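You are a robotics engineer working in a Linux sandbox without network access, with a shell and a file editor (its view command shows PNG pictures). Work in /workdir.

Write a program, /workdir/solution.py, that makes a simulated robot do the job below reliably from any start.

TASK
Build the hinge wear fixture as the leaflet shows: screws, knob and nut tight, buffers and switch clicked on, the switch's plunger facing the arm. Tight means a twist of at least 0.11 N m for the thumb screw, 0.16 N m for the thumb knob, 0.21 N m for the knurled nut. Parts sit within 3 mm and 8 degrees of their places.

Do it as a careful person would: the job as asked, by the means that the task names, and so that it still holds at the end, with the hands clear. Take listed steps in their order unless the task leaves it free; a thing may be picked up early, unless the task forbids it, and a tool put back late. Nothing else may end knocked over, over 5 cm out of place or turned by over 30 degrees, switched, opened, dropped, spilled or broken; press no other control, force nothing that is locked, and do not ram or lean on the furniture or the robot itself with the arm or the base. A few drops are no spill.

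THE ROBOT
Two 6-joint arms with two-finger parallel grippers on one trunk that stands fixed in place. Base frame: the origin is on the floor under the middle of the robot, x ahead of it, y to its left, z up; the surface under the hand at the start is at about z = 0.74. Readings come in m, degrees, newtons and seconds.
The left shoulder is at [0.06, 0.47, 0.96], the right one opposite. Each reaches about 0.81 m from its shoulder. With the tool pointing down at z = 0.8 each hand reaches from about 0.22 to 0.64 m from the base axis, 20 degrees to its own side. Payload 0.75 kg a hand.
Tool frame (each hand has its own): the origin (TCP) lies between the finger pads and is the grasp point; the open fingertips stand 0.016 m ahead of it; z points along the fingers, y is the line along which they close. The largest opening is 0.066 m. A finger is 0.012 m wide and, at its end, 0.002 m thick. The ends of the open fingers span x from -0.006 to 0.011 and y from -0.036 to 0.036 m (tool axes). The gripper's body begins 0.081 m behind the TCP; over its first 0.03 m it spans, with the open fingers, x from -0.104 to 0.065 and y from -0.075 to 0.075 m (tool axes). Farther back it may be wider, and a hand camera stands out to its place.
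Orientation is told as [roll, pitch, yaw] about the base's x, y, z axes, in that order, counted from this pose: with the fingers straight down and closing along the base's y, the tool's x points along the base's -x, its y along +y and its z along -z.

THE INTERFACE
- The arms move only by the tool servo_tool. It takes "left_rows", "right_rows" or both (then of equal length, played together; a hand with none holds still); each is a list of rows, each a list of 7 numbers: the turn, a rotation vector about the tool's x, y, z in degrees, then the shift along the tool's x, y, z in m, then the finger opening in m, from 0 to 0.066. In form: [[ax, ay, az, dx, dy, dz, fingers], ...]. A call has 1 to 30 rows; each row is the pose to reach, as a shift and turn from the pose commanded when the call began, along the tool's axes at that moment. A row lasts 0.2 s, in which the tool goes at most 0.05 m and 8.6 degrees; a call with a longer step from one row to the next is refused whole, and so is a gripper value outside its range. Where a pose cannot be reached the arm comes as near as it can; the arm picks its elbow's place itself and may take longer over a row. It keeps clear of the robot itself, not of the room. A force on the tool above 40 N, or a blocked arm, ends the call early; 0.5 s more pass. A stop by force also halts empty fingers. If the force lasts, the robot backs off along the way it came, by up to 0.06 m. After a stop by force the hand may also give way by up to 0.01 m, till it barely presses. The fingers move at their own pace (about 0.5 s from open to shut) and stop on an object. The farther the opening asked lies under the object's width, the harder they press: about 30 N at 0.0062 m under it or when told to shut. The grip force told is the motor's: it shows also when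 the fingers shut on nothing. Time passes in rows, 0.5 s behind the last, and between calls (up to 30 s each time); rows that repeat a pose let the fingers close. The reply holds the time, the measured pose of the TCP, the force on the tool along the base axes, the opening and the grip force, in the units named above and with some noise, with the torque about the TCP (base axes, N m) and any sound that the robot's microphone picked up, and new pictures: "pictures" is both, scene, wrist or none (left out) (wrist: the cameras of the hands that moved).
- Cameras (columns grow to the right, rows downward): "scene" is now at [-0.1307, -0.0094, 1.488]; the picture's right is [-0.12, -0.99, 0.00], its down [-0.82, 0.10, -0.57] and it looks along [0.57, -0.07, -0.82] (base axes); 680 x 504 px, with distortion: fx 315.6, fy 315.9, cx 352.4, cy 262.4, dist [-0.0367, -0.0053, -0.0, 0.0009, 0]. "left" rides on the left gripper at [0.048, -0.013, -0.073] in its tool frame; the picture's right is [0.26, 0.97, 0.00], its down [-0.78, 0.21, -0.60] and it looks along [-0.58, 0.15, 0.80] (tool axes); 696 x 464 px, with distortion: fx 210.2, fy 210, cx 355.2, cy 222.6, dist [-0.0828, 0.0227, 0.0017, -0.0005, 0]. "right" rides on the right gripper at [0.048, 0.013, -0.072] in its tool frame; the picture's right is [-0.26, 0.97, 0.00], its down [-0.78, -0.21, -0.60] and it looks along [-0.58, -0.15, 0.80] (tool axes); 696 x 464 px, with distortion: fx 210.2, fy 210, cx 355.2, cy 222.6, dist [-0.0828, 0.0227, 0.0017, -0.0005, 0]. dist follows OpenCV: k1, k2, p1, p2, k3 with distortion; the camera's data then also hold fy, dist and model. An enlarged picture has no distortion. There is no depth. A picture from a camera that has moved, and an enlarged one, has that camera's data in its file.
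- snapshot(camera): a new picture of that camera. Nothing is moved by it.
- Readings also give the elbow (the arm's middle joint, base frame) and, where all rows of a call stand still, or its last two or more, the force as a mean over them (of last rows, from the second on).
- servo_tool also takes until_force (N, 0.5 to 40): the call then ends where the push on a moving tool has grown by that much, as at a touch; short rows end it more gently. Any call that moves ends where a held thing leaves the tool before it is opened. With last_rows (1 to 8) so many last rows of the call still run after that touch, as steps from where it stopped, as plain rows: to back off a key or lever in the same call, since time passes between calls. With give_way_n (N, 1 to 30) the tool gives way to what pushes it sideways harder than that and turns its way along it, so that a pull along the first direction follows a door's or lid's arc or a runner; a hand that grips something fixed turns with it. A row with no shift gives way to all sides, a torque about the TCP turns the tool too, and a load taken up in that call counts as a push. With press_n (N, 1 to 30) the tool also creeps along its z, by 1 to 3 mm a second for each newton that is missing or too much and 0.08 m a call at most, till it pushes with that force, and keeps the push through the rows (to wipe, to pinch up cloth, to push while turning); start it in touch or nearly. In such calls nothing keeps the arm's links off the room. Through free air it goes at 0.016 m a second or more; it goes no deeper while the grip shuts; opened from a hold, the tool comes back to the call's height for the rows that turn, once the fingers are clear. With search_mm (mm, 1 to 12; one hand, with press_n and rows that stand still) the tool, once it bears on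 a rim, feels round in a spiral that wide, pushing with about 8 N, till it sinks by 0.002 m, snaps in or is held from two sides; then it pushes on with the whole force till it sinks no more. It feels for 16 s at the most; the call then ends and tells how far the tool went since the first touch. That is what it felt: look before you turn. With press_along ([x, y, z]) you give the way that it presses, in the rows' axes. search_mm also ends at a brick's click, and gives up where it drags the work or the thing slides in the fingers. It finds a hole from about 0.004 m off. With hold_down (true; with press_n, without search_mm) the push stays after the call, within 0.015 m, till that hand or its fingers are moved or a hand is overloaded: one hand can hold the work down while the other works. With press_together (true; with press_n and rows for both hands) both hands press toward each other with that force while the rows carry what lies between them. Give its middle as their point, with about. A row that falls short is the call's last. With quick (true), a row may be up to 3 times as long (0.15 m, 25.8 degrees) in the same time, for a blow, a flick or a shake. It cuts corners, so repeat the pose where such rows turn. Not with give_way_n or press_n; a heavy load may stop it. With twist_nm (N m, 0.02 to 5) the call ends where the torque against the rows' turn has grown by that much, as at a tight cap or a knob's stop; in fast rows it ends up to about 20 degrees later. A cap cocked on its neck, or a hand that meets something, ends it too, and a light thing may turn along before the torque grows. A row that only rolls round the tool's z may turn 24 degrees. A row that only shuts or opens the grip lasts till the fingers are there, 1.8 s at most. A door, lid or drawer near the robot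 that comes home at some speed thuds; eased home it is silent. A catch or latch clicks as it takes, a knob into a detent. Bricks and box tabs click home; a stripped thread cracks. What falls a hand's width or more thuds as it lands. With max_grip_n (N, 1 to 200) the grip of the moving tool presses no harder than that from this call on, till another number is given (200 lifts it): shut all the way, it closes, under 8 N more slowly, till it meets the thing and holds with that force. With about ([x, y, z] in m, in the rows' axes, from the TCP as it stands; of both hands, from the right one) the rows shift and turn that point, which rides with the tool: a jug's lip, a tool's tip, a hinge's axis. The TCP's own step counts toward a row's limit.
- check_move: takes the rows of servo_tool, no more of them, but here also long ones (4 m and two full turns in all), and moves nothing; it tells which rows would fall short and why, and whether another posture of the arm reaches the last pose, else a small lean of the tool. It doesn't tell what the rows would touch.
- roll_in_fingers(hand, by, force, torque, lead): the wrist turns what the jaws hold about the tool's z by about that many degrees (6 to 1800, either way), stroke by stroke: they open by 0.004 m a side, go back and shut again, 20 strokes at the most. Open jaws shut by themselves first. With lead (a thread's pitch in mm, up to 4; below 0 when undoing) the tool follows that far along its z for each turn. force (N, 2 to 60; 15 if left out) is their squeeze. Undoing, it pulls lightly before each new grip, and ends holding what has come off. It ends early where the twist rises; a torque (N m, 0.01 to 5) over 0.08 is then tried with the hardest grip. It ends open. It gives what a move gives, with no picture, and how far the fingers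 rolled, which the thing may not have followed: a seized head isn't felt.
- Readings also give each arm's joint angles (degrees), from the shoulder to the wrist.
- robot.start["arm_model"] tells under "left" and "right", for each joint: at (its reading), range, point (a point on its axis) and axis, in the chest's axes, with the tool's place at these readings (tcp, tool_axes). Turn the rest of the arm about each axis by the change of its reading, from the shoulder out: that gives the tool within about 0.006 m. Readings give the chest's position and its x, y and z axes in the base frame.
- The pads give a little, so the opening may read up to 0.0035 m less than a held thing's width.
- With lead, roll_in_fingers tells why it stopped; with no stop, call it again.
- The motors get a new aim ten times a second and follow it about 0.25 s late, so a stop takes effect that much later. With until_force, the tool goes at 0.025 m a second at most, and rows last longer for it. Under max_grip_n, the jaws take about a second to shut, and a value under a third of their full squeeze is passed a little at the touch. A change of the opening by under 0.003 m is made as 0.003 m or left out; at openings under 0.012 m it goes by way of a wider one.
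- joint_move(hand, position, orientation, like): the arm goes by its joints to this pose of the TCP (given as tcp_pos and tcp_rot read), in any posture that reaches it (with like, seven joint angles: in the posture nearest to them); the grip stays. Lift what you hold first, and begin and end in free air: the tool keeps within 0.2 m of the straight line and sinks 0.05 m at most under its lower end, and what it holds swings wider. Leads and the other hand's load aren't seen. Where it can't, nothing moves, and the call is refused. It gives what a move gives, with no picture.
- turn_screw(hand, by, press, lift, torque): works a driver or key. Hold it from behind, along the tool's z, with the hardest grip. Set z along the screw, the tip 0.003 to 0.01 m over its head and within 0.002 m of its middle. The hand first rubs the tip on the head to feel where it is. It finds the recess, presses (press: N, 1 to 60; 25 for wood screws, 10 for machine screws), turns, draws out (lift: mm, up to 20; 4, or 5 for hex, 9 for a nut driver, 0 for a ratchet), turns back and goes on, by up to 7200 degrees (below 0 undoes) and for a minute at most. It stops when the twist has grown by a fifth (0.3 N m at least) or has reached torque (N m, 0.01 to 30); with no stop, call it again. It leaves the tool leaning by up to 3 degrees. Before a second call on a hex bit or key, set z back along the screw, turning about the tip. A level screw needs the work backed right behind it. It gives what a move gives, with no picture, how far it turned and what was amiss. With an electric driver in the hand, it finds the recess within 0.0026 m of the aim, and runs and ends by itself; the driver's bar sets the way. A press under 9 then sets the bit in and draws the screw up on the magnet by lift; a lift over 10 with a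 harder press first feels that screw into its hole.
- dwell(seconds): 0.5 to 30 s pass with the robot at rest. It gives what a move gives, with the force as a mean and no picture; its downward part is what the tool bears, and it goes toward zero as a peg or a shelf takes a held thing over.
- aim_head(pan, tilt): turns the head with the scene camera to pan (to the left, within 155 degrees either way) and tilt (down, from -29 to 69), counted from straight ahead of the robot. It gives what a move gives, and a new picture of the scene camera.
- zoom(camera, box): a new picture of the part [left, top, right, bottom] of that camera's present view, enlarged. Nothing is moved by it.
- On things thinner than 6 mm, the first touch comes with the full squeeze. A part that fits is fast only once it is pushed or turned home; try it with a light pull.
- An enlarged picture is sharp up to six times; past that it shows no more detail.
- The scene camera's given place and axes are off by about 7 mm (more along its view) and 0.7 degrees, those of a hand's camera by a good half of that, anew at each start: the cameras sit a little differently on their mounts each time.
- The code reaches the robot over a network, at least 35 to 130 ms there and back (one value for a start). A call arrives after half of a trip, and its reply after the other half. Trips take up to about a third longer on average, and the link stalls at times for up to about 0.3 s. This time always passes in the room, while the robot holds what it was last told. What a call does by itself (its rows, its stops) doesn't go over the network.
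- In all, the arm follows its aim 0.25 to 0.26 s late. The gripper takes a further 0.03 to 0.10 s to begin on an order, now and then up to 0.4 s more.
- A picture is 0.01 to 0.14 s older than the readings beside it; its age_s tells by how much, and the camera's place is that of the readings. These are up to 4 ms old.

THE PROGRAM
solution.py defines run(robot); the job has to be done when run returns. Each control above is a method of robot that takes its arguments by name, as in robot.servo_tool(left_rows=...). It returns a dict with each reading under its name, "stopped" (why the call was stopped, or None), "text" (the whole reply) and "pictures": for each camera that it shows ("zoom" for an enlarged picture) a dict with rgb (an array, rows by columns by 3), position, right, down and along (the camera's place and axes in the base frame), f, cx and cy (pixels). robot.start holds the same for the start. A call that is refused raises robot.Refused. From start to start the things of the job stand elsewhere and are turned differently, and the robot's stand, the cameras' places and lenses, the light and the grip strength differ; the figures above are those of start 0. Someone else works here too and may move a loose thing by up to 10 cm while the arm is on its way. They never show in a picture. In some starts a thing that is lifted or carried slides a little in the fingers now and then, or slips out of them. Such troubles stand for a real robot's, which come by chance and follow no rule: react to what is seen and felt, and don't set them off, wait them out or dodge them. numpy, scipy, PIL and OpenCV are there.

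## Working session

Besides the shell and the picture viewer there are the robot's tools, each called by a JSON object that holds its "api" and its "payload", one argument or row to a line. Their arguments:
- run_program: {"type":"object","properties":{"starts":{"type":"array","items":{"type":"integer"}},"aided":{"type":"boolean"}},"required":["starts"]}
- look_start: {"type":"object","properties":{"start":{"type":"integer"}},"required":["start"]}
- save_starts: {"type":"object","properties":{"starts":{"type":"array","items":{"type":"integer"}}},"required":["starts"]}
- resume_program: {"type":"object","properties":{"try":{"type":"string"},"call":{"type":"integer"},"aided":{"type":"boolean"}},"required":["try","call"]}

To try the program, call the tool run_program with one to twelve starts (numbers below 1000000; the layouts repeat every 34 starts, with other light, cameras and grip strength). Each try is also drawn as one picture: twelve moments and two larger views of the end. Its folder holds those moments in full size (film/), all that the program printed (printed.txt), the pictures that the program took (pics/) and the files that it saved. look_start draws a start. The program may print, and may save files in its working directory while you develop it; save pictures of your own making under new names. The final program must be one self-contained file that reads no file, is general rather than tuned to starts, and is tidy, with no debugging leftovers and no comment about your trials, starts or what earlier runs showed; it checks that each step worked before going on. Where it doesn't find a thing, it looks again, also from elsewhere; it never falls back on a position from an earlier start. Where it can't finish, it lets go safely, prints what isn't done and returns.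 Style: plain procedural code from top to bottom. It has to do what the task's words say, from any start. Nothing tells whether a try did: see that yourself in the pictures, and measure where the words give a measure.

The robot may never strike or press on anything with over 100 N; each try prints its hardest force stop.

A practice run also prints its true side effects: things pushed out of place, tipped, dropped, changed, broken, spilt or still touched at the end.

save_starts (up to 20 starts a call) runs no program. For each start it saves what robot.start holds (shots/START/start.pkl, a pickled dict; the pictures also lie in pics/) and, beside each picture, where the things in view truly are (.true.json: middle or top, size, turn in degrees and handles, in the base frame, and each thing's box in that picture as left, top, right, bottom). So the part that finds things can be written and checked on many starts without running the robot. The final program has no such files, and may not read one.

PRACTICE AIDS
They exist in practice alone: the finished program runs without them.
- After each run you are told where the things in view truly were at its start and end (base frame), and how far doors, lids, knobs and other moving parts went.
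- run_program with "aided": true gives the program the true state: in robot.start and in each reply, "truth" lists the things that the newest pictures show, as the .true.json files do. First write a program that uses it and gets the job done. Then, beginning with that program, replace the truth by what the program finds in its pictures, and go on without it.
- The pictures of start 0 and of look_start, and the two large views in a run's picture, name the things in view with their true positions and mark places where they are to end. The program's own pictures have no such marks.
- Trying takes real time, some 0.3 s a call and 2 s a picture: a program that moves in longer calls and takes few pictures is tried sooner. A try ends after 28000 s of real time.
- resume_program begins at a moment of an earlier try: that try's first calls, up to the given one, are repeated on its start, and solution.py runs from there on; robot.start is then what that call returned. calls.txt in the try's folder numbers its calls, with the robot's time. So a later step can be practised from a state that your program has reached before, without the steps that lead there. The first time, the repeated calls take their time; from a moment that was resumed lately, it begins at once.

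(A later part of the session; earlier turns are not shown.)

```bash
cd /workdir; cat src/p9_job.py
```

```text
# ---------------------------------------------------------------- bringing the fixture within reach

def footprint(T):
    return map_pixels(moved(T, box(-155, 155, -75, 75, 0, 0)))


def lane(goal):
    """For each pixel of the map, how far it is from what the fixture sweeps on its way to the goal."""
    area = paint(np.ones(MAP_SIZE[::-1], np.uint8), np.vstack([footprint(state.fixture.T), footprint(goal)]), 0)
    return cv2.distanceTransform(area, cv2.DIST_L2, 3)


def least_under(thing, distances):
    return distances[map_cells(moved(thing.T, thing.cloud))].min()


def reach_cost(T):
    """How awkward it is, with the fixture at T, to work on it from above and to bring the long parts to it."""
    tools = shift(*moved(T, [(-123, 20, 70), (-123, -20, 70), (-75, 0, 130), (85, 0, 133)]).T) @ TOOL_DOWN
    cost = np.minimum(np.min([posture_costs(hand, tools, 20) for hand in HANDS], axis=0), 99).sum()
    for name, point in (("switch", (20, 52, 76)), ("door arm", (15, 0, 143))):
        thing, point = state.things[name], moved(T, [point])
        if thing.T is not None and not thing.base:
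            hand = HANDS[int(centre(thing)[1] < 0)]
            tool = shift(*point.T) @ tool_poses(heading(point - SHOULDER[hand]), 12, 0)
            cost += min(posture_costs(hand, tool, 20)[0], 6)
    return cost


def working_place():
    """The place for the fixture that is best to reach and disturbs least."""
    start, options = state.fixture.T, []
    square = turn("z", 90 * np.sign(heading(start[:3, 0])))
    for goal in shift(*grid(range(400, 521, 10), range(-100, 101, 10))) @ square:
        nearer, aside = start[0, 3] - goal[0, 3], abs(start[1, 3] - goal[1, 3])
        if aside < 10 + 0.35 * nearer and state.spare[map_cells(moved(goal, box(-150, 150, -70, 70, 0, 0)))].min() > 4:
            cost = np.mean([reach_cost(shift(x, y) @ goal) for x, y in ((0, 0), (4, 5), (4, -5))])
            options.append((cost + abs(nearer) / 60 + aside / 25, goal))
    for _, goal in sorted(options, key=lambda option: option[0]):
        rack = state.things["rack"]
        if rack.T is None or least_under(rack, lane(goal)) > 10:
            return goal
    return start


def leaning_tools(points, opening, rise, distance=0):
    """Tool poses of all leans with the pads' middle that far short of the points, and what they cost each hand."""
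    k, bearing, tilt, spin = grid(range(len(points)), range(-90, 91, 15), range(0, 61, 10), (0, 180))
    tools = shift(*np.array(points)[k].T) @ tool_poses(bearing, tilt, spin) @ shift(*-PAD - [0, 0, distance])
    return tools, tool_costs(tools, opening, rise)


def pulling_tool(hand, point, way, hooks):
    """The best tool pose to pull with: shut fingertips standing on the point, or fingers round a post there."""
    map_room()
    tools, costs = leaning_tools([point + [0, 0, 14 * hooks]], 1 if hooks else 32, 45)
    costs += posture_costs(hand, shift(*way) @ tools, 45)
    costs += 15 * tools[:, 0, 2] ** 2 if hooks else 30 * (1 - abs(tools[:, 0, 1]))
    costs[1 - HANDS.index(hand)] = np.inf
    tool = cheapest(tools, costs)[1]
    tips = moved(tool, [(-1.9, 0, 15.7), (8.1, 0, 15.7)])
    return shift(*(point - tips[tips[:, 2].argmin()]) * hooks) @ tool


def pull_fixture(goal):
    """Draws the fixture to the goal, with one hand pressed into the block's pocket and the other one on a post."""
    fixture = state.fixture
    near = -np.sign(fixture.T[0, 1])
    hook, grip = HANDS if near < 0 else HANDS[::-1]
    tools, ways = {}, {}
    for hand, point in ((grip, (128.1, near * 50, 44)), (hook, (-103, near * 20, 39.5))):
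        ways[hand] = (moved(goal, point) - moved(fixture.T, point)) * [1, 1, 0]
        hold = inverse(fixture.T) @ pulling_tool(hand, moved(fixture.T, point), ways[hand], hand == hook)
        state.arms[hand].opening = 0 if hand == hook else 34
        go_to(hand, joints_for(hand, shift(z=45) @ fixture.T @ hold))
        sight_base(hand, fixture, moved(fixture.T, point))
        tools[hand] = fixture.T @ hold
        slide(hand, shift(z=12) @ tools[hand])
        settle(hand, shift(z=2) @ tools[hand], 1.5)
        say("pull", hand, 180 - lean(tools[hand]), heading(tools[hand][:3, 2]), to_twist(hold)[3:], miss(hand, tools[hand]), ways[hand]) #D
    set_opening(grip, 0)
    slide(hook, shift(z=-4) @ tools[hook], 0.1)
    tools[hook] = shift(-3.5, 0, miss(hook, tools[hook])[2]) @ tools[hook]
    forces = {hook: np.array([-8.0, 0, -12]), grip: np.array([-8.0, 0, 0])}
    ends = np.r_[0, np.linspace(0, 1, int(max(length(way) for way in ways.values()) / 15) + 3), 1]
    for share, end in zip(ends, ends[1:]):
        commands = {}
        for hand, way in ways.items():
            goals = joints_for(hand, shift(*np.outer(way, np.linspace(share, end, 5))) @ tools[hand])
            loads = [bend(hand, q, forces[hand] * (end > 0 or [0, 0, 1])) for q in goals]
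            commands[hand] = (aimed(goals[0], goals) + np.clip(loads, -5, 5))[1:]
        send(commands)
        lags = {hand: miss(hand, shift(*way * end) @ tools[hand]) for hand, way in ways.items()}
        for hand, lag in lags.items():
            forces[hand] = np.clip(forces[hand] - 0.6 * (lag - np.clip(lag, -4, 4)), (-20, -5, -10), (0, 5, 0))
            say("pulled", hand, lag, forces[hand], state.reply[hand + "_force"]) #D
        forces[hook][2] = 0.6 * forces[hook][0] - 10 - state.setbacks
        if abs(lags[hook][2]) > 5 or length(lags[hook]) > 19 or not grips(grip, 15.7):
            break
    for hand in HANDS:
        relax(hand)
    move_fixture(shift(*moved(true_tool(grip), PAD)[:2] - moved(tools[grip], PAD)[:2]) @ fixture.T)
    set_opening(grip, 34)
    for hand in HANDS:
        lift(hand)


def bring_within_reach():
    """Clears the way and draws the fixture nearer, till the fingers can work on it from above."""
    for _ in range(8):
        goal = working_place()
        say("goal", to_twist(goal), reach_cost(goal), "now", to_twist(state.fixture.T), reach_cost(state.fixture.T)) #D
        now, best = reach_cost(state.fixture.T), reach_cost(goal)
        if now < best + (20 if state.things["bracket"].base else 3):
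            return
        if now < 99 and length(footprint(state.fixture.T) - footprint(goal), axis=1).max() < 15:
            return
        distances = lane(goal)
        berths = {name: 55 if name == "switch" else 10 for name in STEPS}
        in_lane = [thing for thing in placed()
                   if not thing.base and least_under(thing, distances) < berths.get(thing.name, 0)]
        for thing in sorted(in_lane, key=lambda thing: berths[thing.name] - thing.height):
            state.spare[distances < berths[thing.name] + 8] = 0
            fetch(thing, goal @ on_fixture(thing), aside=True)
        if not in_lane:
            pull_fixture(goal)
        survey()
        checkpoint("cleared" if in_lane else "pulled") #D
    raise Trouble("the fixture does not come within reach")


# ------------------------------------------------------------------------------------- assembly

def step(base, seat, depth, stop=0, twist=0, clicks=False, hang=8.5, tilt=8, play=3):
    """Where a part sits on its base, and how far it slides on.

    At the stop above its seat, a thread takes it, to be tightened to the twist in N m, or a catch that clicks.
    When it is let go, it may still hang higher, tilt and lie aside by its play.
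    """
    return Record(base=base, seat=shift(*seat), depth=depth, stop=stop, twist=twist, clicks=clicks,
                  hang=stop or hang, tilt=tilt, play=play)


STEPS = {"bracket": step("fixture", (-75, 0, 40), 4.5, hang=0, tilt=1.3),
         "first screw": step("bracket", (-48, 20, -7), 12, 5.5, 0.11),
         "second screw": step("bracket", (-48, -20, -7), 12, 5.5, 0.11),
         "thrust washer": step("bracket", (0, 0, 5), 80),
         "bearing": step("bracket", (0, 0, 9), 76),
         "door arm": step("bracket", (0, 0, 23), 62, hang=0.5, play=4.5),
         "bush": step("bracket", (0, 0, 24), 61, hang=10.5),
         "sleeve": step("bracket", (0, 0, 43), 42),
         "top washer": step("bracket", (0, 0, 63), 22),
         "knob": step("bracket", (0, 0, 67.5), 17.5, 7.5, 0.16),
         "black disc": step("door arm", (160, 0, 12), 53),
         "silver disc": step("door arm", (160, 0, 24), 41),
         "gold disc": step("door arm", (160, 0, 36), 29),
         "nut": step("door arm", (160, 0, 48), 17, 7.5, 0.21),
         "switch": step("fixture", (20, 52, 46.7), 8.2, 1.5, clicks=True),
         "first buffer": step("fixture", (128.1, 50, 55.2), 11.8, 1.5, clicks=True),
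         "second buffer": step("fixture", (128.1, -50, 55.2), 11.8, 1.5, clicks=True)}


def on_fixture(thing):
    """The part's pose in the fixture's frame when all is built."""
    if thing is state.fixture:
        return np.eye(4)
    return on_fixture(state.things[STEPS[thing.name].base]) @ STEPS[thing.name].seat


def built_before(thing, seat):
    """The fixture and the parts that come before the thing, as they will stand when the thing's seat is there."""
    names = ["fixture", *STEPS]
    return [Record(solids=other.solids, T=seat @ inverse(on_fixture(thing)) @ on_fixture(other))
            for other in map(state.things.get, names[:names.index(thing.name)])]


def seat_of(thing):
    return state.things[STEPS[thing.name].base].T @ STEPS[thing.name].seat


def raised(thing):
    """How high the part is above its seat."""
    return (inverse(seat_of(thing)) @ thing.T)[2, 3]


def sits(thing, T, height):
    """Whether the part in the pose T is on its seat, or straight above it by no more than the height."""
    off, task = inverse(seat_of(thing)) @ T, STEPS[thing.name]
    return length(off[:2, 3]) < task.play and -6 < off[2, 3] < height + 3 and lean(off) < task.tilt


def slide_on(hand, tool, task, boldness):
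    """Lowers the held part from its entry to its stop; tells how high above the seat it comes to rest.

    Where it catches, it is lifted a little and tried with another aim, the farther off the greater the boldness.
    """
    depth, stop = task.depth, task.stop
    slide(hand, shift(z=depth + 11) @ tool)
    sag = max(depth + 11 - miss(hand, tool)[2], 0)
    aim = shift(z=-depth - 3) @ settle(hand, shift(z=depth + 3) @ tool, 0.7, sag)
    height, caught_at, catches = depth + 3, depth, 0
    while True:
        height = max(height - 8, stop - 4)
        lower(hand, shift(z=height) @ aim)
        off = miss(hand, tool)
        say("  down", round(height, 1), off, state.reply[hand + "_force"]) #D
        if off[2] < stop + 2.5 and height < stop:
            return off[2]
        if off[2] > height + 4:
            catches, caught_at = 1 + catches * (off[2] > caught_at - 5), min(caught_at, off[2])
            if catches > (3 if off[2] < task.hang + 2.5 else 8):
                return off[2]
            radius = (1.1 + boldness / 2) * np.sqrt(catches - 1) if off[2] > depth - 2.5 else 0.25 * (catches - 1)
            search = radius * np.array([np.cos(2.4 * catches + boldness), np.sin(2.4 * catches + boldness)])
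            aim, height = shift(*search - 0.6 * np.clip(off[:2], -2, 2)) @ aim, off[2] + 3
            slide(hand, shift(z=height + 1) @ aim, 0.15)


def put_on(thing):
    """Fetches the part and slides it onto its seat, as far as it goes without turning or force."""
    task = STEPS[thing.name]
    base = state.things[task.base]
    move = fetch(thing, seat_of(thing))
    hand = move.hand
    checkpoint("fetched " + thing.name) #D
    for attempt in range(4):
        map_room()
        target = moved(seat_of(thing), [0, 0, task.depth])
        tool = holding_pose(hand, seat_of(thing), move.put)
        lookout = viewing_pose(hand, shift(z=task.depth) @ tool, target)
        if not attempt:
            bring_over(hand, shift(z=12) @ lookout)
        slide(hand, lookout)
        check_hold(hand)
        sight_base(hand, base, target)
        tool = holding_pose(hand, seat_of(thing), move.put)
        state.clicked = False
        height = slide_on(hand, tool, task, min(attempt, 2))
        if height < task.hang + 2.5:
            break
        slide(hand, shift(z=task.depth + 14) @ tool)
    else:
        raise Trouble(f"the {thing.name} does not go on")
    relax(hand)
    checkpoint("on " + thing.name) #D
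    let_go(hand)
    thing.base, thing.T = base, shift(z=height) @ seat_of(thing)
    check_seat(hand, thing, task.hang)


def ease_in(bush):
    """Works the door arm to and fro across the pin, so that the bush drops into its hole."""
    door_arm = state.things["door arm"]
    map_room(door_arm)
    choices, widths, _ = grasps(door_arm)
    tools = door_arm.T @ choices[widths == door_arm.width]
    hand, tool = cheapest(tools, tool_costs(tools, door_arm.width + 12, 60))
    arm = state.arms[hand]
    arm.opening = door_arm.width + 16
    bring_over(hand, shift(z=60) @ tool)
    slide(hand, shift(z=15) @ tool)
    settle(hand, tool, 1.4)
    relax(hand)
    set_opening(hand, 0)
    tool = true_tool(hand)
    hole = moved(inverse(tool), door_arm.T[:3, 3]) #D
    for angle in np.radians(state.chance.uniform(0, 360) + 157.5 * np.arange(10)):
        way = np.array([np.cos(angle), np.sin(angle), 0])
        goal = joints_for(hand, shift(*5 * way + [0, 0, 1]) @ tool)
        rows = spaced(hand, aimed(arm.q, [goal]) + bend(hand, goal, 2.5 * way), 0.05)
        send({hand: rows + rows[-1:]})
        say("stir", moved(true_tool(hand), hole)[:2] - door_arm.T[:2, 3], state.reply[hand + "_force"]) #D
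    relax(hand)
    set_opening(hand, door_arm.width + 12)
    lift(hand)
    check_seat(hand, bush, STEPS["bush"].hang)


def check_seat(hand, thing, height):
    """Sees that the part sits on its seat, or at most by the height above it.

    The first look is from where the hand is, if one is given; in doubt, it looks from other sides too.
    """
    looks = []
    while len(looks) < 3:
        if looks or not hand:
            map_room()
            tools, costs = leaning_tools([moved(thing.T, [0, 0, thing.height])], FULL_OPENING, 10, 45)
            hand, tool = cheapest(tools, costs + state.chance.uniform(0, 12, costs.shape))
            bring_over(hand, tool)
        set_opening(hand, FULL_OPENING)
        sight_fixture(hand, centre(thing))
        seat = seat_of(thing)
        view = hand_view(hand, moved(thing.T, thing.cloud), 14)
        view.blockers += in_the_way(thing)
        errors = freedom(moved(seat, thing.grips[0].point * [0, 0, 1]), 1, (0.7, 0.7, 3))
        found = best_fit([fit(view, thing.shape, shift(z=z) @ seat, errors, 0, (8, 6, 4, 3, 2, 1.5, 1))
                          for z in range(0, int(height) + 13, 3)])
        show("check " + thing.name, view, found) #D
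        off = to_twist(inverse(seat) @ found.T)
        say("check", thing.name, off) #D
        if found.support > 0.45 and sits(thing, found.T, height):
            thing.T = seat @ (shift(z=off[5] * (off[5] > 2.3)) if thing.round else turn("z", off[2]))
            return
        looks.append(found)
    if best_fit(looks).support > 0.55:
        thing.T = best_fit(looks).T
    else:
        thing.T = thing.base = None
    raise Trouble(f"the {thing.name} does not sit on its seat")


def tighten(thing):
    """Screws the part down stroke by stroke, and then slowly up to its twist."""
    task = STEPS[thing.name]
    map_room(thing)
    opening, spins = thing.width + 7, np.arange(-150, 151, 5)
    tools = seat_of(thing) @ shift(z=thing.height - 4) @ turn("z", np.arange(360)) @ TOOL_DOWN @ shift(-1, 0, -PAD[2])
    hand = cheapest(tools, tool_costs(tools, opening, 20))[0]
    arm, angles = state.arms[hand], joints_for(hand, tools)[:, 5]
    tools = tools[abs(angles - spins[:, None]).argmin(1)]
    blocked = np.flatnonzero(np.r_[True, gripper_room(tools, opening) < 3, True])
    k = np.diff(blocked).argmax()
    tool, first, last = tools[blocked[k]], spins[blocked[k]], spins[blocked[k + 1] - 2]
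    say("tighten", hand, first, last) #D
    arm.opening = FULL_OPENING
    bring_over(hand, shift(z=task.stop + 28) @ tool)
    tool = shift(*spot(hand, thing, 2)[:2, 3]) @ tool
    arm.opening = opening + 6
    slide(hand, shift(z=task.stop + 18) @ tool, 0.1)

    def grip_anew():
        rest = arm.command * [1, 1, 1, 1, 1, 0]
        back = [rest + [0, 0, 0, 0, 0, angle] for angle in np.linspace(arm.q[5], first, int(abs(arm.q[5] - first) / 23) + 2)]
        send({hand: back[:1] * 2 + back + back[-1:]}, [arm.opening] + [opening] * (len(back) + 2))
        say("   at", miss(hand, tool)) #D
        if length(miss(hand, tool)) > 2.3:
            slide(hand, shift(z=14) @ tool, 0.2)
            settle(hand, tool, 0.8)
            relax(hand)
        set_opening(hand, 0)
        if not grips(hand, thing.width):
            raise Trouble(f"the fingers miss the {thing.name}")

    def roll(angle, **options):
        rows = [arm.command + [0, 0, 0, 0, 0, a] for a in np.linspace(0, angle, int(angle / 9) + 2)[1:]]
        reply = send({hand: rows + rows[-1:]}, **options)
        return np.inf if reply["stopped"] else (arm.command - arm.q - friction(arm.q))[5] / JOINT_GIVE[5]

    def snug():
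        """Turns on in small steps till the twist is well over what is asked; tells the most that was felt."""
        set_opening(hand, opening)
        slide(hand, shift(z=15) @ true_tool(hand), 0.2)
        grip_anew()
        twists = [0]
        while max(twists) < 1.4 * task.twist and len(twists) < 12 and arm.command[5] + 4 < last:
            twists.append(roll(4))
        say("snug", np.array(twists), round(arm.gap, 1), state.reply[hand + "_wrist_torque"]) #D
        return max(twists)

    turned, felt = 0, []
    while sum(twist > 1.4 * task.twist for twist in felt) < 2 and sum(twist > 1.1 * task.twist for twist in felt) < 4:
        if turned > 360 * (task.depth + 5):
            raise Trouble(f"the {thing.name} turns without getting tight")
        if felt and felt[-1] > 0.8 * task.twist:
            felt.append(snug())
        else:
            grip_anew()
            felt = [min(roll(last - first, twist_nm=task.twist), task.twist)]
            say("stroke", turned, round(felt[0], 3), round(arm.gap, 1), state.reply[hand + "_wrist_torque"]) #D
        turned += last - first
    set_opening(hand, opening)
    thing.T = seat_of(thing)
    lift(hand)
    check_seat(hand, thing, 0)


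def press_home(thing):
    """Presses on the part with the fingertips, harder and harder, till it clicks or is down on its seat."""
    task = STEPS[thing.name]
    opening, state.clicked = 0 if task.clicks else 14, False
    map_room(thing)
    hand, tool = cheapest(*leaning_tools([moved(thing.T, [0, 0, thing.height + 6])], opening + 1, 35))
    state.arms[hand].opening = FULL_OPENING
    bring_over(hand, shift(z=30) @ tool)
    tool = shift(*spot(hand, thing, 2)[:2, 3]) @ tool
    set_opening(hand, opening)
    settle(hand, shift(z=5) @ tool, 0.7)
    with suppress(Blocked):
        slide(hand, shift(z=-2) @ tool, 0.05)
        levels = [miss(hand, tool)[2]] * 2
        for force in range(4, 37, 4):
            sunk = levels[0] - levels[-2] > raised(thing) - 1.5 and levels[-2] - levels[-1] < 0.4
            if state.clicked or (sunk and force > 12 and not task.clicks):
                break
            goal = joints_for(hand, shift(z=levels[-1]) @ tool)
            load = bend(hand, goal, [0, 0, -force])
            rows = spaced(hand, [goal - droop(goal) + load + np.clip(load / 0.3, -1, 1) * friction(goal)], 0.1)
            send({hand: rows + rows[-1:]})
            levels.append(miss(hand, tool)[2])
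            say("press", force, miss(hand, tool), state.reply[hand + "_force"], state.clicked) #D
    thing.T = seat_of(thing)
    lift(hand)
    check_seat(hand, thing, 0)
    if task.clicks and not state.clicked and state.setbacks < 3:
        raise Trouble(f"the {thing.name} does not click")


def may_have_dropped_on(thing):
    """Whether a loose part is seen nowhere, or about where its seat is."""
    return thing.T is None or length((centre(thing) - moved(seat_of(thing), thing.middle))[:2]) < 60


def mount(thing):
    task = STEPS[thing.name]
    state.clicked &= state.setbacks > 0
    if state.setbacks and not thing.base and may_have_dropped_on(thing):
        thing.base, thing.T = state.things[task.base], seat_of(thing)
    if state.setbacks and thing.base:
        with suppress(Trouble):
            check_seat(None, thing, task.hang)
        if not thing.base:
            survey()
    if state.setbacks and not thing.base and thing.name == "first screw":
        bracket = state.things["bracket"]
        if bracket.base and sits(bracket, bracket.T, 0):
            check_seat(None, bracket, 0)
        mount(bracket)
    if not thing.base or not sits(thing, thing.T, task.hang):
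        put_on(thing)
        checkpoint("put " + thing.name) #D
    if thing.name == "bush" and raised(thing) > 6:
        ease_in(thing)
    if task.twist:
        tighten(thing)
    elif not state.clicked if task.clicks else thing.round and raised(thing) > 2.3:
        press_home(thing)


# -------------------------------------------------------------------------------------- the job

def prepare():
    """Finds the fixture, learns the errors of the arms and of the head's camera from it, and finds the parts."""
    view = scene_view()
    read_table(view, True)
    calibrate()
    fixture = state.fixture
    found = fit(make_view(view.rgb, view.T, view.f, view.centre), fixture.shape, fixture.T,
                freedom(view.T[:3, 3], 0.7, 7), 30, WIDE[5:])
    say("scene", found.support, to_twist(fixture.T @ inverse(found.T))) #D
    if found.support > 0.6:
        state.scene_error = fixture.T @ inverse(found.T) @ state.scene_error
    survey()


def clear_hands():
    """Sets down what a hand still holds where it came from, lets go and parks the arms."""
    for hand, arm in state.arms.items():
        if state.room is None:
            travel(hand, [parking(hand)])
        elif arm.held and grips(hand, arm.width):
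            lift(hand)
            bring_over(hand, shift(z=40) @ arm.taken_at)
            touch_down(hand, arm.taken_at)
            let_go(hand)
        elif length(arm.q - parking(hand)) > 5:
            arm.held = None
            relax(hand)
            set_opening(hand, arm.opening or arm.gap + 9)
            lift(hand)
    park(*HANDS)


def persist(action, *things):
    """Does the action. After a setback it clears the hands, looks at everything anew and tries another way."""
    for state.setbacks in range(7):
        try:
            if state.setbacks:
                clear_hands()
            if state.setbacks and action is not prepare:
                survey()
                bring_within_reach()
            action(*things)
            return
        except (Trouble, state.robot.Refused, ValueError, np.linalg.LinAlgError) as trouble:
            print("Setback:", trouble)
            say("SETBACK", trouble); state.room is None or checkpoint("setback") #D
            if state.setbacks >= 3: break #D
            if not isinstance(trouble, Trouble): import traceback; say(traceback.format_exc()) #D
    raise Trouble("too many setbacks")


def run(robot):
    start_up(robot)
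    to_do = list(STEPS)
    try:
        persist(prepare)
        checkpoint("prepared") #D
        persist(bring_within_reach)
        while to_do:
            persist(mount, state.things[to_do[0]])
            checkpoint("mounted " + to_do[0]) #D
            to_do.pop(0)
    except Trouble:
        print("Not done:", ", ".join(to_do))
    clear_hands()
```

```bash
cd /workdir; cat src/p1_geom.py src/p2_shapes.py src/p3_fit.py
```

```text
"""Builds the hinge wear fixture.

Lengths are in mm and angles in degrees. Poses are 4 x 4 matrices in the base frame, with z counted
from the table top. Things are found by fitting the outlines of their shapes to the pictures.
"""
from contextlib import suppress
from itertools import product
from types import SimpleNamespace as Record

import cv2
import numpy as np
from scipy.spatial import ConvexHull
from scipy.spatial.transform import Rotation

TABLE_HEIGHT = 740.0
HANDS = ("left", "right")
state = Record()


class Trouble(Exception):
    """A step did not work."""


class Blocked(Trouble):
    """An arm has met something."""


# ---------------------------------------------------------------------------------------- poses

def shift(x=0.0, y=0.0, z=0.0):
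    x, y, z = np.broadcast_arrays(x, y, z)
    T = np.tile(np.eye(4), x.shape + (1, 1))
    T[..., 0, 3], T[..., 1, 3], T[..., 2, 3] = x, y, z
    return T


def turn(axis, angle):
    angle = np.radians(angle)
    i, j = {"x": (1, 2), "y": (2, 0), "z": (0, 1)}[axis]
    T = np.tile(np.eye(4), np.shape(angle) + (1, 1))
    T[..., i, i] = T[..., j, j] = np.cos(angle)
    T[..., j, i], T[..., i, j] = np.sin(angle), -np.sin(angle)
    return T


def pose(R, position):
    T = shift(*position)
    T[:3, :3] = R
    return T


inverse = np.linalg.inv
length = np.linalg.norm


def moved(T, points):
    return np.asarray(points, float) @ T[:3, :3].T + T[:3, 3]


def from_twist(x):
    """The pose of a rotation vector and a shift."""
    return pose(Rotation.from_rotvec(x[:3], degrees=True).as_matrix(), x[3:])


def to_twist(T):
    return np.concatenate([Rotation.from_matrix(T[..., :3, :3]).as_rotvec(degrees=True), T[..., :3, 3]], -1)


def angle_between(a, b):
    return np.degrees(np.arctan2(length(np.cross(a, b), axis=-1), np.sum(a * b, -1)))


def lean(T):
    return angle_between(T[..., :3, 2], np.array([0, 0, 1.0]))


def heading(v):
    return np.degrees(np.arctan2(v[..., 1], v[..., 0]))


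def wrapped(angle):
    return (angle + 180) % 360 - 180


def aligning(a, b):
    """The smallest rotation that takes the direction a to b."""
    axis = np.cross(a, b)
    return from_twist(np.r_[axis / max(length(axis), 1e-9) * angle_between(a, b), 0, 0, 0])


# --------------------------------------------------------------------------------------- shapes

PIN_WIDTH = 8


def solid(points, seen=True, opaque=True):
    """A convex piece of a shape."""
    points = np.asarray(points, float)
    hull = ConvexHull(points)
    faces = hull.equations
    edges = [(corners[k - 1], corners[k - 2], f, others[k])
             for f, (corners, others) in enumerate(zip(hull.simplices, hull.neighbors)) for k in range(3)
             if others[k] > f and faces[f, :3] @ faces[others[k], :3] < 1 - 1e-9]
    return Record(points=points, middle=points.mean(0), faces=faces, edges=np.array(edges), seen=seen,
                  opaque=opaque, planes=np.unique(faces.round(6), axis=0))


def mark(points, facing=1):
    """A closed line on a face that looks up or down, such as the rim of a hole."""
    return Record(points=points, middle=points.mean(0), planes=None, facing=facing, seen=True, opaque=False)


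def box(x0, x1, y0, y1, z0, z1, bevel=0):
    if bevel:
        c = bevel
        return (box(x0, x1, y0 + c, y1 - c, z0 + c, z1 - c) + box(x0 + c, x1 - c, y0, y1, z0 + c, z1 - c)
                + box(x0 + c, x1 - c, y0 + c, y1 - c, z0, z1))
    return [(x, y, z) for x in (x0, x1) for y in (y0, y1) for z in (z0, z1)]


def circle(r, z, x=0, y=0):
    a = np.arange(32) * np.pi / 16
    return np.c_[x + r * np.cos(a), y + r * np.sin(a), np.full(32, z)]


def cylinder(r, z0, z1, bevel=0, x=0, y=0):
    rings = [(r - bevel, z0), (r, z0 + bevel), (r, z1 - bevel), (r - bevel, z1)] if bevel else [(r, z0), (r, z1)]
    return np.vstack([circle(a, z, x, y) for a, z in rings])


def corners(shape):
    return np.vstack([piece.points for piece in shape])


def ring_shape(r, low, high, bore, hub=0):
    """A ring, perhaps on a narrower hub that goes down to z = 0."""
    shape = [solid(cylinder(r, low, high)), mark(circle(r, high)), mark(circle(bore, high)), mark(circle(r, low), -1)]
    if hub:
        return shape + [solid(cylinder(hub, 0.3, low + 0.5)), mark(circle(hub, 0.3), -1), mark(circle(bore, 0.3), -1)]
    return shape + [mark(circle(bore, low), -1)]


def rectangle(x0, x1, y, z):
    return mark(np.array([(x0, -y, z), (x1, -y, z), (x1, y, z), (x0, y, z)], float))


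def finger_shape(opening):
    shape = []
    for side in (1, -1):
        g = opening / 2
        neck = [(-16.2, g + 3.9, -25), (16.3, g + 3.9, -25), (-16.2, g + 14, -25), (16.3, g + 20, -25)]
        shape.append(solid(np.array(box(-1.9, 8.1, g, g + 1.65, 15.7, 15.7) + neck) * [1, side, 1]))
    return shape


def filled(low, high, step):
    """Points that fill the space between two rectangles, each given as x0, x1, y0, y1, z."""
    def spread(a, b, size):
        return np.linspace(a, b, int(abs(size) / step) + 2)
    return np.array([(x, y, z) for x0, x1, y0, y1, z in spread(low, high, high[4] - low[4])
                     for x in spread(x0, x1, x1 - x0) for y in spread(y0, y1, y1 - y0)])


def grip_at(point, width, flaw=0, spins=(0,)):
    """A place to grip a thing: the pads' middle, the width there, the cost of mounting it so, the turns about z."""
    return Record(point=np.array(point, float), width=width, flaw=flaw, spins=spins)


def make_thing(name, colours, shape, grips=(), is_round=False, even=False):
    """A thing of the job. The first colour is that of its first piece, the last one that of the others.

    An even thing has two like ends.
    """
    solids = [piece for piece in shape if piece.planes is not None]
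    bounds = [(piece.points.min(0), piece.points.max(0)) for piece in solids]
    cloud = np.vstack([filled([a[0], b[0], a[1], b[1], a[2]], [a[0], b[0], a[1], b[1], b[2]], 12) for a, b in bounds])
    return Record(name=name, colours=colours.split(), shape=shape, solids=solids, grips=grips,
                  width=grips[0].width if grips else 0, round=is_round, even=even, stands="screw" not in name,
                  cloud=cloud, middle=(cloud.min(0) + cloud.max(0)) / 2, height=cloud[:, 2].max(),
                  T=None, base=None, guesses=[], sought_at=[])


def round_grips(width, heights):
    return [grip_at((0, 0, z), width, 5 * k) for k, z in enumerate(heights)]


def make_ring(name, colour, r, height, grip_heights, bore=4.55, hub=0, hub_height=0):
    shape = ring_shape(r, hub_height + 0.3, height - 0.3, bore, hub)
    ring = make_thing(name, colour, shape, round_grips(2 * r, grip_heights), True, even=not hub)
    ring.height = height
    return ring


def make_things():
    fixture = [solid(box(-155, 155, -75, 75, 1.7, 16.2, 2.8)),
               solid(box(-140.8, -53.2, -30.8, 30.8, 16, 42.5), opaque=False),
               solid(box(-140, -54, -30, 30, 16, 39.4), seen=False),
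               solid(box(-3.3, 43.3, 37.7, 66.3, 16, 54.9)),
               solid(box(73.2, 97, -24.5, 24.5, 16, 61.6)),
               solid(box(-85, 46, -60.5, -52, 16, 16.2), seen=False, opaque=False)]  # the lettering
    bracket = [solid(box(-62, 18, -27, 27, 0, 5, 0.5)), solid(cylinder(4, 4.5, 85, 1)), rectangle(-61.5, 17.5, 26.5, 5)]
    for side in (1, -1):
        fixture += [solid(box(73.2, 97, 19.8 * side, 25 * side, 61.6, 69)),
                    solid(cylinder(7.85, 15, 55.2, 0.8, 128.1, 50 * side)),
                    solid(cylinder(3.85, 54, 67, 1, 128.1, 50 * side)), mark(circle(3, 39.5, -123, 20 * side))]
        bracket.append(mark(circle(3.8, 5, -48, 20 * side)))
    rack = [solid(box(-25, 195, -25, 75, 0, 8)), solid(cylinder(10.7, 7.5, 21, 0, 0, 50)), mark(circle(7.3, 21, 0, 50))]
    for x in (0, 60):
        rack.append(solid(box(x - 5.4, x + 5.4, -17.6, 17.6, 7.5, 16)))
    for x in (120, 170):
        rack += [solid(cylinder(5, 7.5, 25, 0, x)), mark(circle(3.4, 25, x))]
    door_arm = [solid(box(-20, 190, -17, 17, 0, 10)), solid(cylinder(4, 9.5, 65, 1, 160)), mark(circle(7.4, 10)),
                rectangle(-20, 190, 17, 10)]
    screw = [solid(cylinder(10, 12.9, 28, 1.45)), solid(cylinder(2.8, 0, 13.5, 1.2)), solid(cylinder(5.5, 12, 13.5)),
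             mark(circle(8.5, 28)), mark(circle(5.5, 12), -1)]
    switch = [solid(box(-20, 20, -11, 11, 0, 27, 1.2)),
              solid(moved(shift(z=18) @ turn("x", 90), cylinder(5, 10, 21, 0.8)))]
    buffer = [solid(np.vstack([cylinder(11, 0, 18.7), circle(8.05, 21.7)])), mark(circle(8.05, 21.7)),
              mark(circle(4, 0), -1)]
    switch_grips = [grip_at((0, 2, 19), 40, 0, (90, 270))] + [grip_at((x, 0, 23), 22, 2, (0, 180)) for x in (-14.5, 14.5)]
    stud_grip = grip_at((160, 0, 48), PIN_WIDTH, np.inf, [*range(45, 136, 15), *range(225, 316, 15)])
    things = [make_thing("fixture", "navy grey", fixture), make_thing("rack", "wood", rack),
              make_thing("bracket", "brass grey", bracket, [grip_at((0, 0, 55), PIN_WIDTH, 0, range(0, 360, 15))]),
              make_thing("door arm", "grey grey", door_arm, [grip_at((90, 0, 8), 34, 0, [180]), stud_grip]),
              make_thing("switch", "green grey", switch, switch_grips),
              make_ring("black disc", "black", 28, 12, [9], 4.8), make_ring("silver disc", "grey", 23, 12, [9], 4.8),
              make_ring("gold disc", "gold/brass", 18, 12, [9], 4.8),
              make_ring("knob", "blue", 16.2, 16, (12, 7), 4.3, 9, 5.6),
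              make_ring("nut", "black", 14.2, 16, (12, 7), 4.3, 8, 5.6),
              make_ring("bearing", "yellow/gold", 14, 14, [9.5]), make_ring("sleeve", "red", 9, 20, [10])]
    for which in ("first", "second"):
        things += [make_thing(which + " screw", "purple grey", screw, round_grips(19, (22, 17)), True),
                   make_thing(which + " buffer", "orange", buffer, round_grips(22, [11]), True)]
    things += [make_ring("thrust washer", "copper", 13, 4, (3, 7)), make_ring("top washer", "grey", 11, 4, (3, 7)),
               make_ring("bush", "grey", 12, 18.6, (17, 10), hub=7, hub_height=10.7)]
    return {thing.name: thing for thing in things}
# --------------------------------------------------------------------------- fitting to pictures

WIDE = (32, 24, 24, 16, 16, 12, 12, 8, 8, 6, 4, 2, 1.2, 1)


def make_view(rgb, T, f, centre):
    """A pinhole picture taken from the pose T."""
    soft = cv2.GaussianBlur(rgb.astype(np.float32), (0, 0), 0.8)
    r, g, b = cv2.split(soft)
    return Record(rgb=rgb, soft=soft, T=T, f=f, centre=np.array(centre, float), blockers=[],
                  layers=np.dstack([(r + g + b) / 3, r - b, 1.2 * g - 0.6 * (r + b)]))


def told_pose(picture):
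    u, _, vt = np.linalg.svd(np.stack([picture["right"], picture["down"], picture["along"]], 1))
    return pose(u @ vt, np.array(picture["position"]) * 1000 - [0, 0, TABLE_HEIGHT])


def project(view, points):
    local = moved(inverse(view.T), points)
    return local[..., :2] / np.maximum(local[..., 2:], 1) * view.f + view.centre


def hidden(shape, eye, points, margin):
    """Which points the shape, grown by the margin, hides from the eye."""
    result = np.zeros(len(points), bool)
    for piece in shape:
        if piece.opaque:
            normals, offsets = piece.planes[:, :3], piece.planes[:, 3] - margin
            a, b = normals @ eye + offsets, points @ normals.T + offsets
            crossing = a / np.where(a == b, 1e-9, a - b)
            enter = np.where(a > 0, np.where(b < 0, crossing, 2), 0).max(1)
            result |= enter < np.where((a <= 0) & (b > 0), crossing, 1).min(1)
    return result


def outline(shape, eye, step):
    """Points on the shape's visible outline, and the outline's outward normals as seen from the eye."""
    found = []
    for k, piece in enumerate(shape): #D
    #F for piece in shape:
        sight = eye - piece.middle
        if piece.planes is not None and piece.seen:
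            front = piece.faces[:, :3] @ eye + piece.faces[:, 3] > 0
            first, second = piece.edges[front[piece.edges[:, 2]] != front[piece.edges[:, 3]], :2].T
        elif piece.planes is None and sight[2] * piece.facing > 0.2 * length(sight):
            first = np.arange(len(piece.points))
            second = np.roll(first, 1)
        else:
            continue
        a, b = piece.points[first], piece.points[second]
        normals = np.cross(a - eye, b - eye)
        spans = length(normals, axis=1) / length(a - eye, axis=1) / length(b - eye, axis=1)
        normals *= np.sign(normals @ sight)[:, None]
        ends = np.cumsum(spans)
        places = np.arange(step / 2, ends[-1] if len(ends) else 0, step)
        i = np.searchsorted(ends, places)
        found.append(np.c_[b[i] + (a[i] - b[i]) * ((ends[i] - places) / spans[i])[:, None], normals[i]])
        found[-1] = np.c_[found[-1], np.full(len(i), k), second[i], first[i], (ends[i] - places) / spans[i]] #D
    found = np.vstack(found)
    found = found[~hidden(shape, eye, found[:, :3], -0.2)]
    state.raw = found #D
    return found[:, :3], found[:, 3:6]


def edge_profiles(view, shape, T, reach):
    """The picture's contrast across the shape's outline, up to reach pixels to either side."""
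    M = inverse(view.T) @ T
    points, normals = outline(shape, inverse(M)[:3, 3], (3 if view.f < 800 else 5) / view.f)
    points = moved(T, points)
    pixels = project(view, points)
    keep = np.all((pixels > 3) & (pixels < np.array(view.rgb.shape[1::-1]) - 4), axis=1)
    for other, where, margin in view.blockers:
        back = inverse(where)
        keep[keep] = ~hidden(other, moved(back, view.T[:3, 3]), moved(back, points[keep]), margin)
    if keep.sum() < 8:
        return None
    state.raw = state.raw[keep] #D
    points, pixels, normals = points[keep], pixels[keep], (normals[keep] @ M[:3, :3].T)[:, :2]
    normals /= length(normals, axis=1)[:, None]
    across = pixels[:, None] + normals[:, None] * np.arange(-reach - 1, reach + 2)[:, None]
    values = sum(cv2.remap(view.layers, (across + k * normals[:, None, ::-1] * [-1, 1]).astype(np.float32), None,
                           cv2.INTER_LINEAR, borderMode=cv2.BORDER_REPLICATE) for k in (-1.5, 0, 1.5)) / 3
    contrast = length(values[:, 2:] - values[:, :-2], axis=2) / (values[:, :, 0].mean(1)[:, None] + 40)
    local = moved(inverse(view.T), points)
    slopes = np.c_[normals, -(normals * local[:, :2]).sum(1) / local[:, 2]] * view.f / local[:, 2:]
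    slopes = slopes @ view.T[:3, :3].T
    return Record(points=points, pixels=pixels, normals=normals, contrast=contrast, slopes=slopes)


def freedom(centre, turns, shifts, frame=np.eye(4)):
    """The likely errors of a pose: turns about the centre and shifts, along the frame's axes."""
    axes = frame[:3, :3].T
    turns, shifts = axes * np.reshape(turns, (-1, 1)), axes * np.reshape(shifts, (-1, 1))
    return np.vstack([np.c_[turns, np.cross(centre, np.radians(turns))], np.c_[0 * shifts, shifts]])


def fit(view, shape, T, errors, search=0, widths=(6, 3, 1.5, 1)):
    """Moves the shape from the pose T, within its likely errors, onto the picture's edges."""
    def jacobian(edges):
        motions = np.cross(np.radians(errors[None, :, :3]), edges.points[:, None]) + errors[None, :, 3:]
        return np.einsum("nk,njk->nj", edges.slopes, motions)

    def stepped(T, dx):
        x = dx @ errors
        centre = T[:3, 3]
        return shift(*centre + x[3:] + np.cross(np.radians(x[:3]), centre)) @ from_twist(np.r_[x[:3], -0 * centre]) \
            @ shift(*-centre) @ T

    missed = Record(T=T, support=0.0, strength=0.0, count=0)
    x, unit = np.zeros(len(errors)), np.eye(len(errors))
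    if search:
        edges = edge_profiles(view, shape, T, search)
        if edges is None:
            return missed
        votes = cv2.GaussianBlur(cv2.dilate(np.minimum(edges.contrast, 0.25), np.ones((1, 3))), (7, 1), 1.5)
        steps = np.linspace(-0.7 * search, 0.7 * search, min(2 * search, 41))
        steps = np.stack(np.meshgrid(steps, steps), -1).reshape(-1, 2)
        cells = np.clip(np.rint(steps @ edges.normals.T).astype(int) + search, 0, 2 * search)
        best = steps[votes[np.arange(len(votes)), cells].sum(1).argmax()]
        J = jacobian(edges)
        x = np.linalg.solve(J.T @ J / 50 + unit, J.T @ (edges.normals @ best) / 50)
        T = stepped(T, x)
    for width in widths:
        reach = int(3 * width + 2)
        edges = edge_profiles(view, shape, T, reach)
        if edges is None:
            return missed
        a, b, c = edges.contrast[:, :-2], edges.contrast[:, 1:-1], edges.contrast[:, 2:]
        peak = (b > a) & (b >= c) & (b > 0.04)
        offsets = np.arange(1 - reach, reach) + 0.5 * peak * (a - c) / np.minimum(a - 2 * b + c, -1e-9)
        J, dx = jacobian(edges), 0 * x
        for _ in range(4):
            pull = peak * np.minimum(b, 0.3) * np.exp(-0.5 * ((offsets - (J @ dx)[:, None]) / width) ** 2)
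            weights = pull.sum(1) / (pull.sum(1) + 0.05)
            misses = (pull * offsets).sum(1) / (pull.sum(1) + 1e-9)
            weighted = J.T * weights / (4 * width ** 2)
            dx = np.linalg.solve(weighted @ J + unit, weighted @ misses - x)
        x, T = x + dx, stepped(T, dx)
    return Record(T=T, support=np.mean(weights > 0.5), strength=weights.mean(), count=len(weights), strain=length(x),
                  edges=edges, weights=weights, J=J, r=misses - J @ dx, raw=state.raw, #D
                  spread=errors.T @ inverse(weighted @ J + unit) @ errors)


def best_fit(fits):
    return max(fits, key=lambda found: found.support)
```

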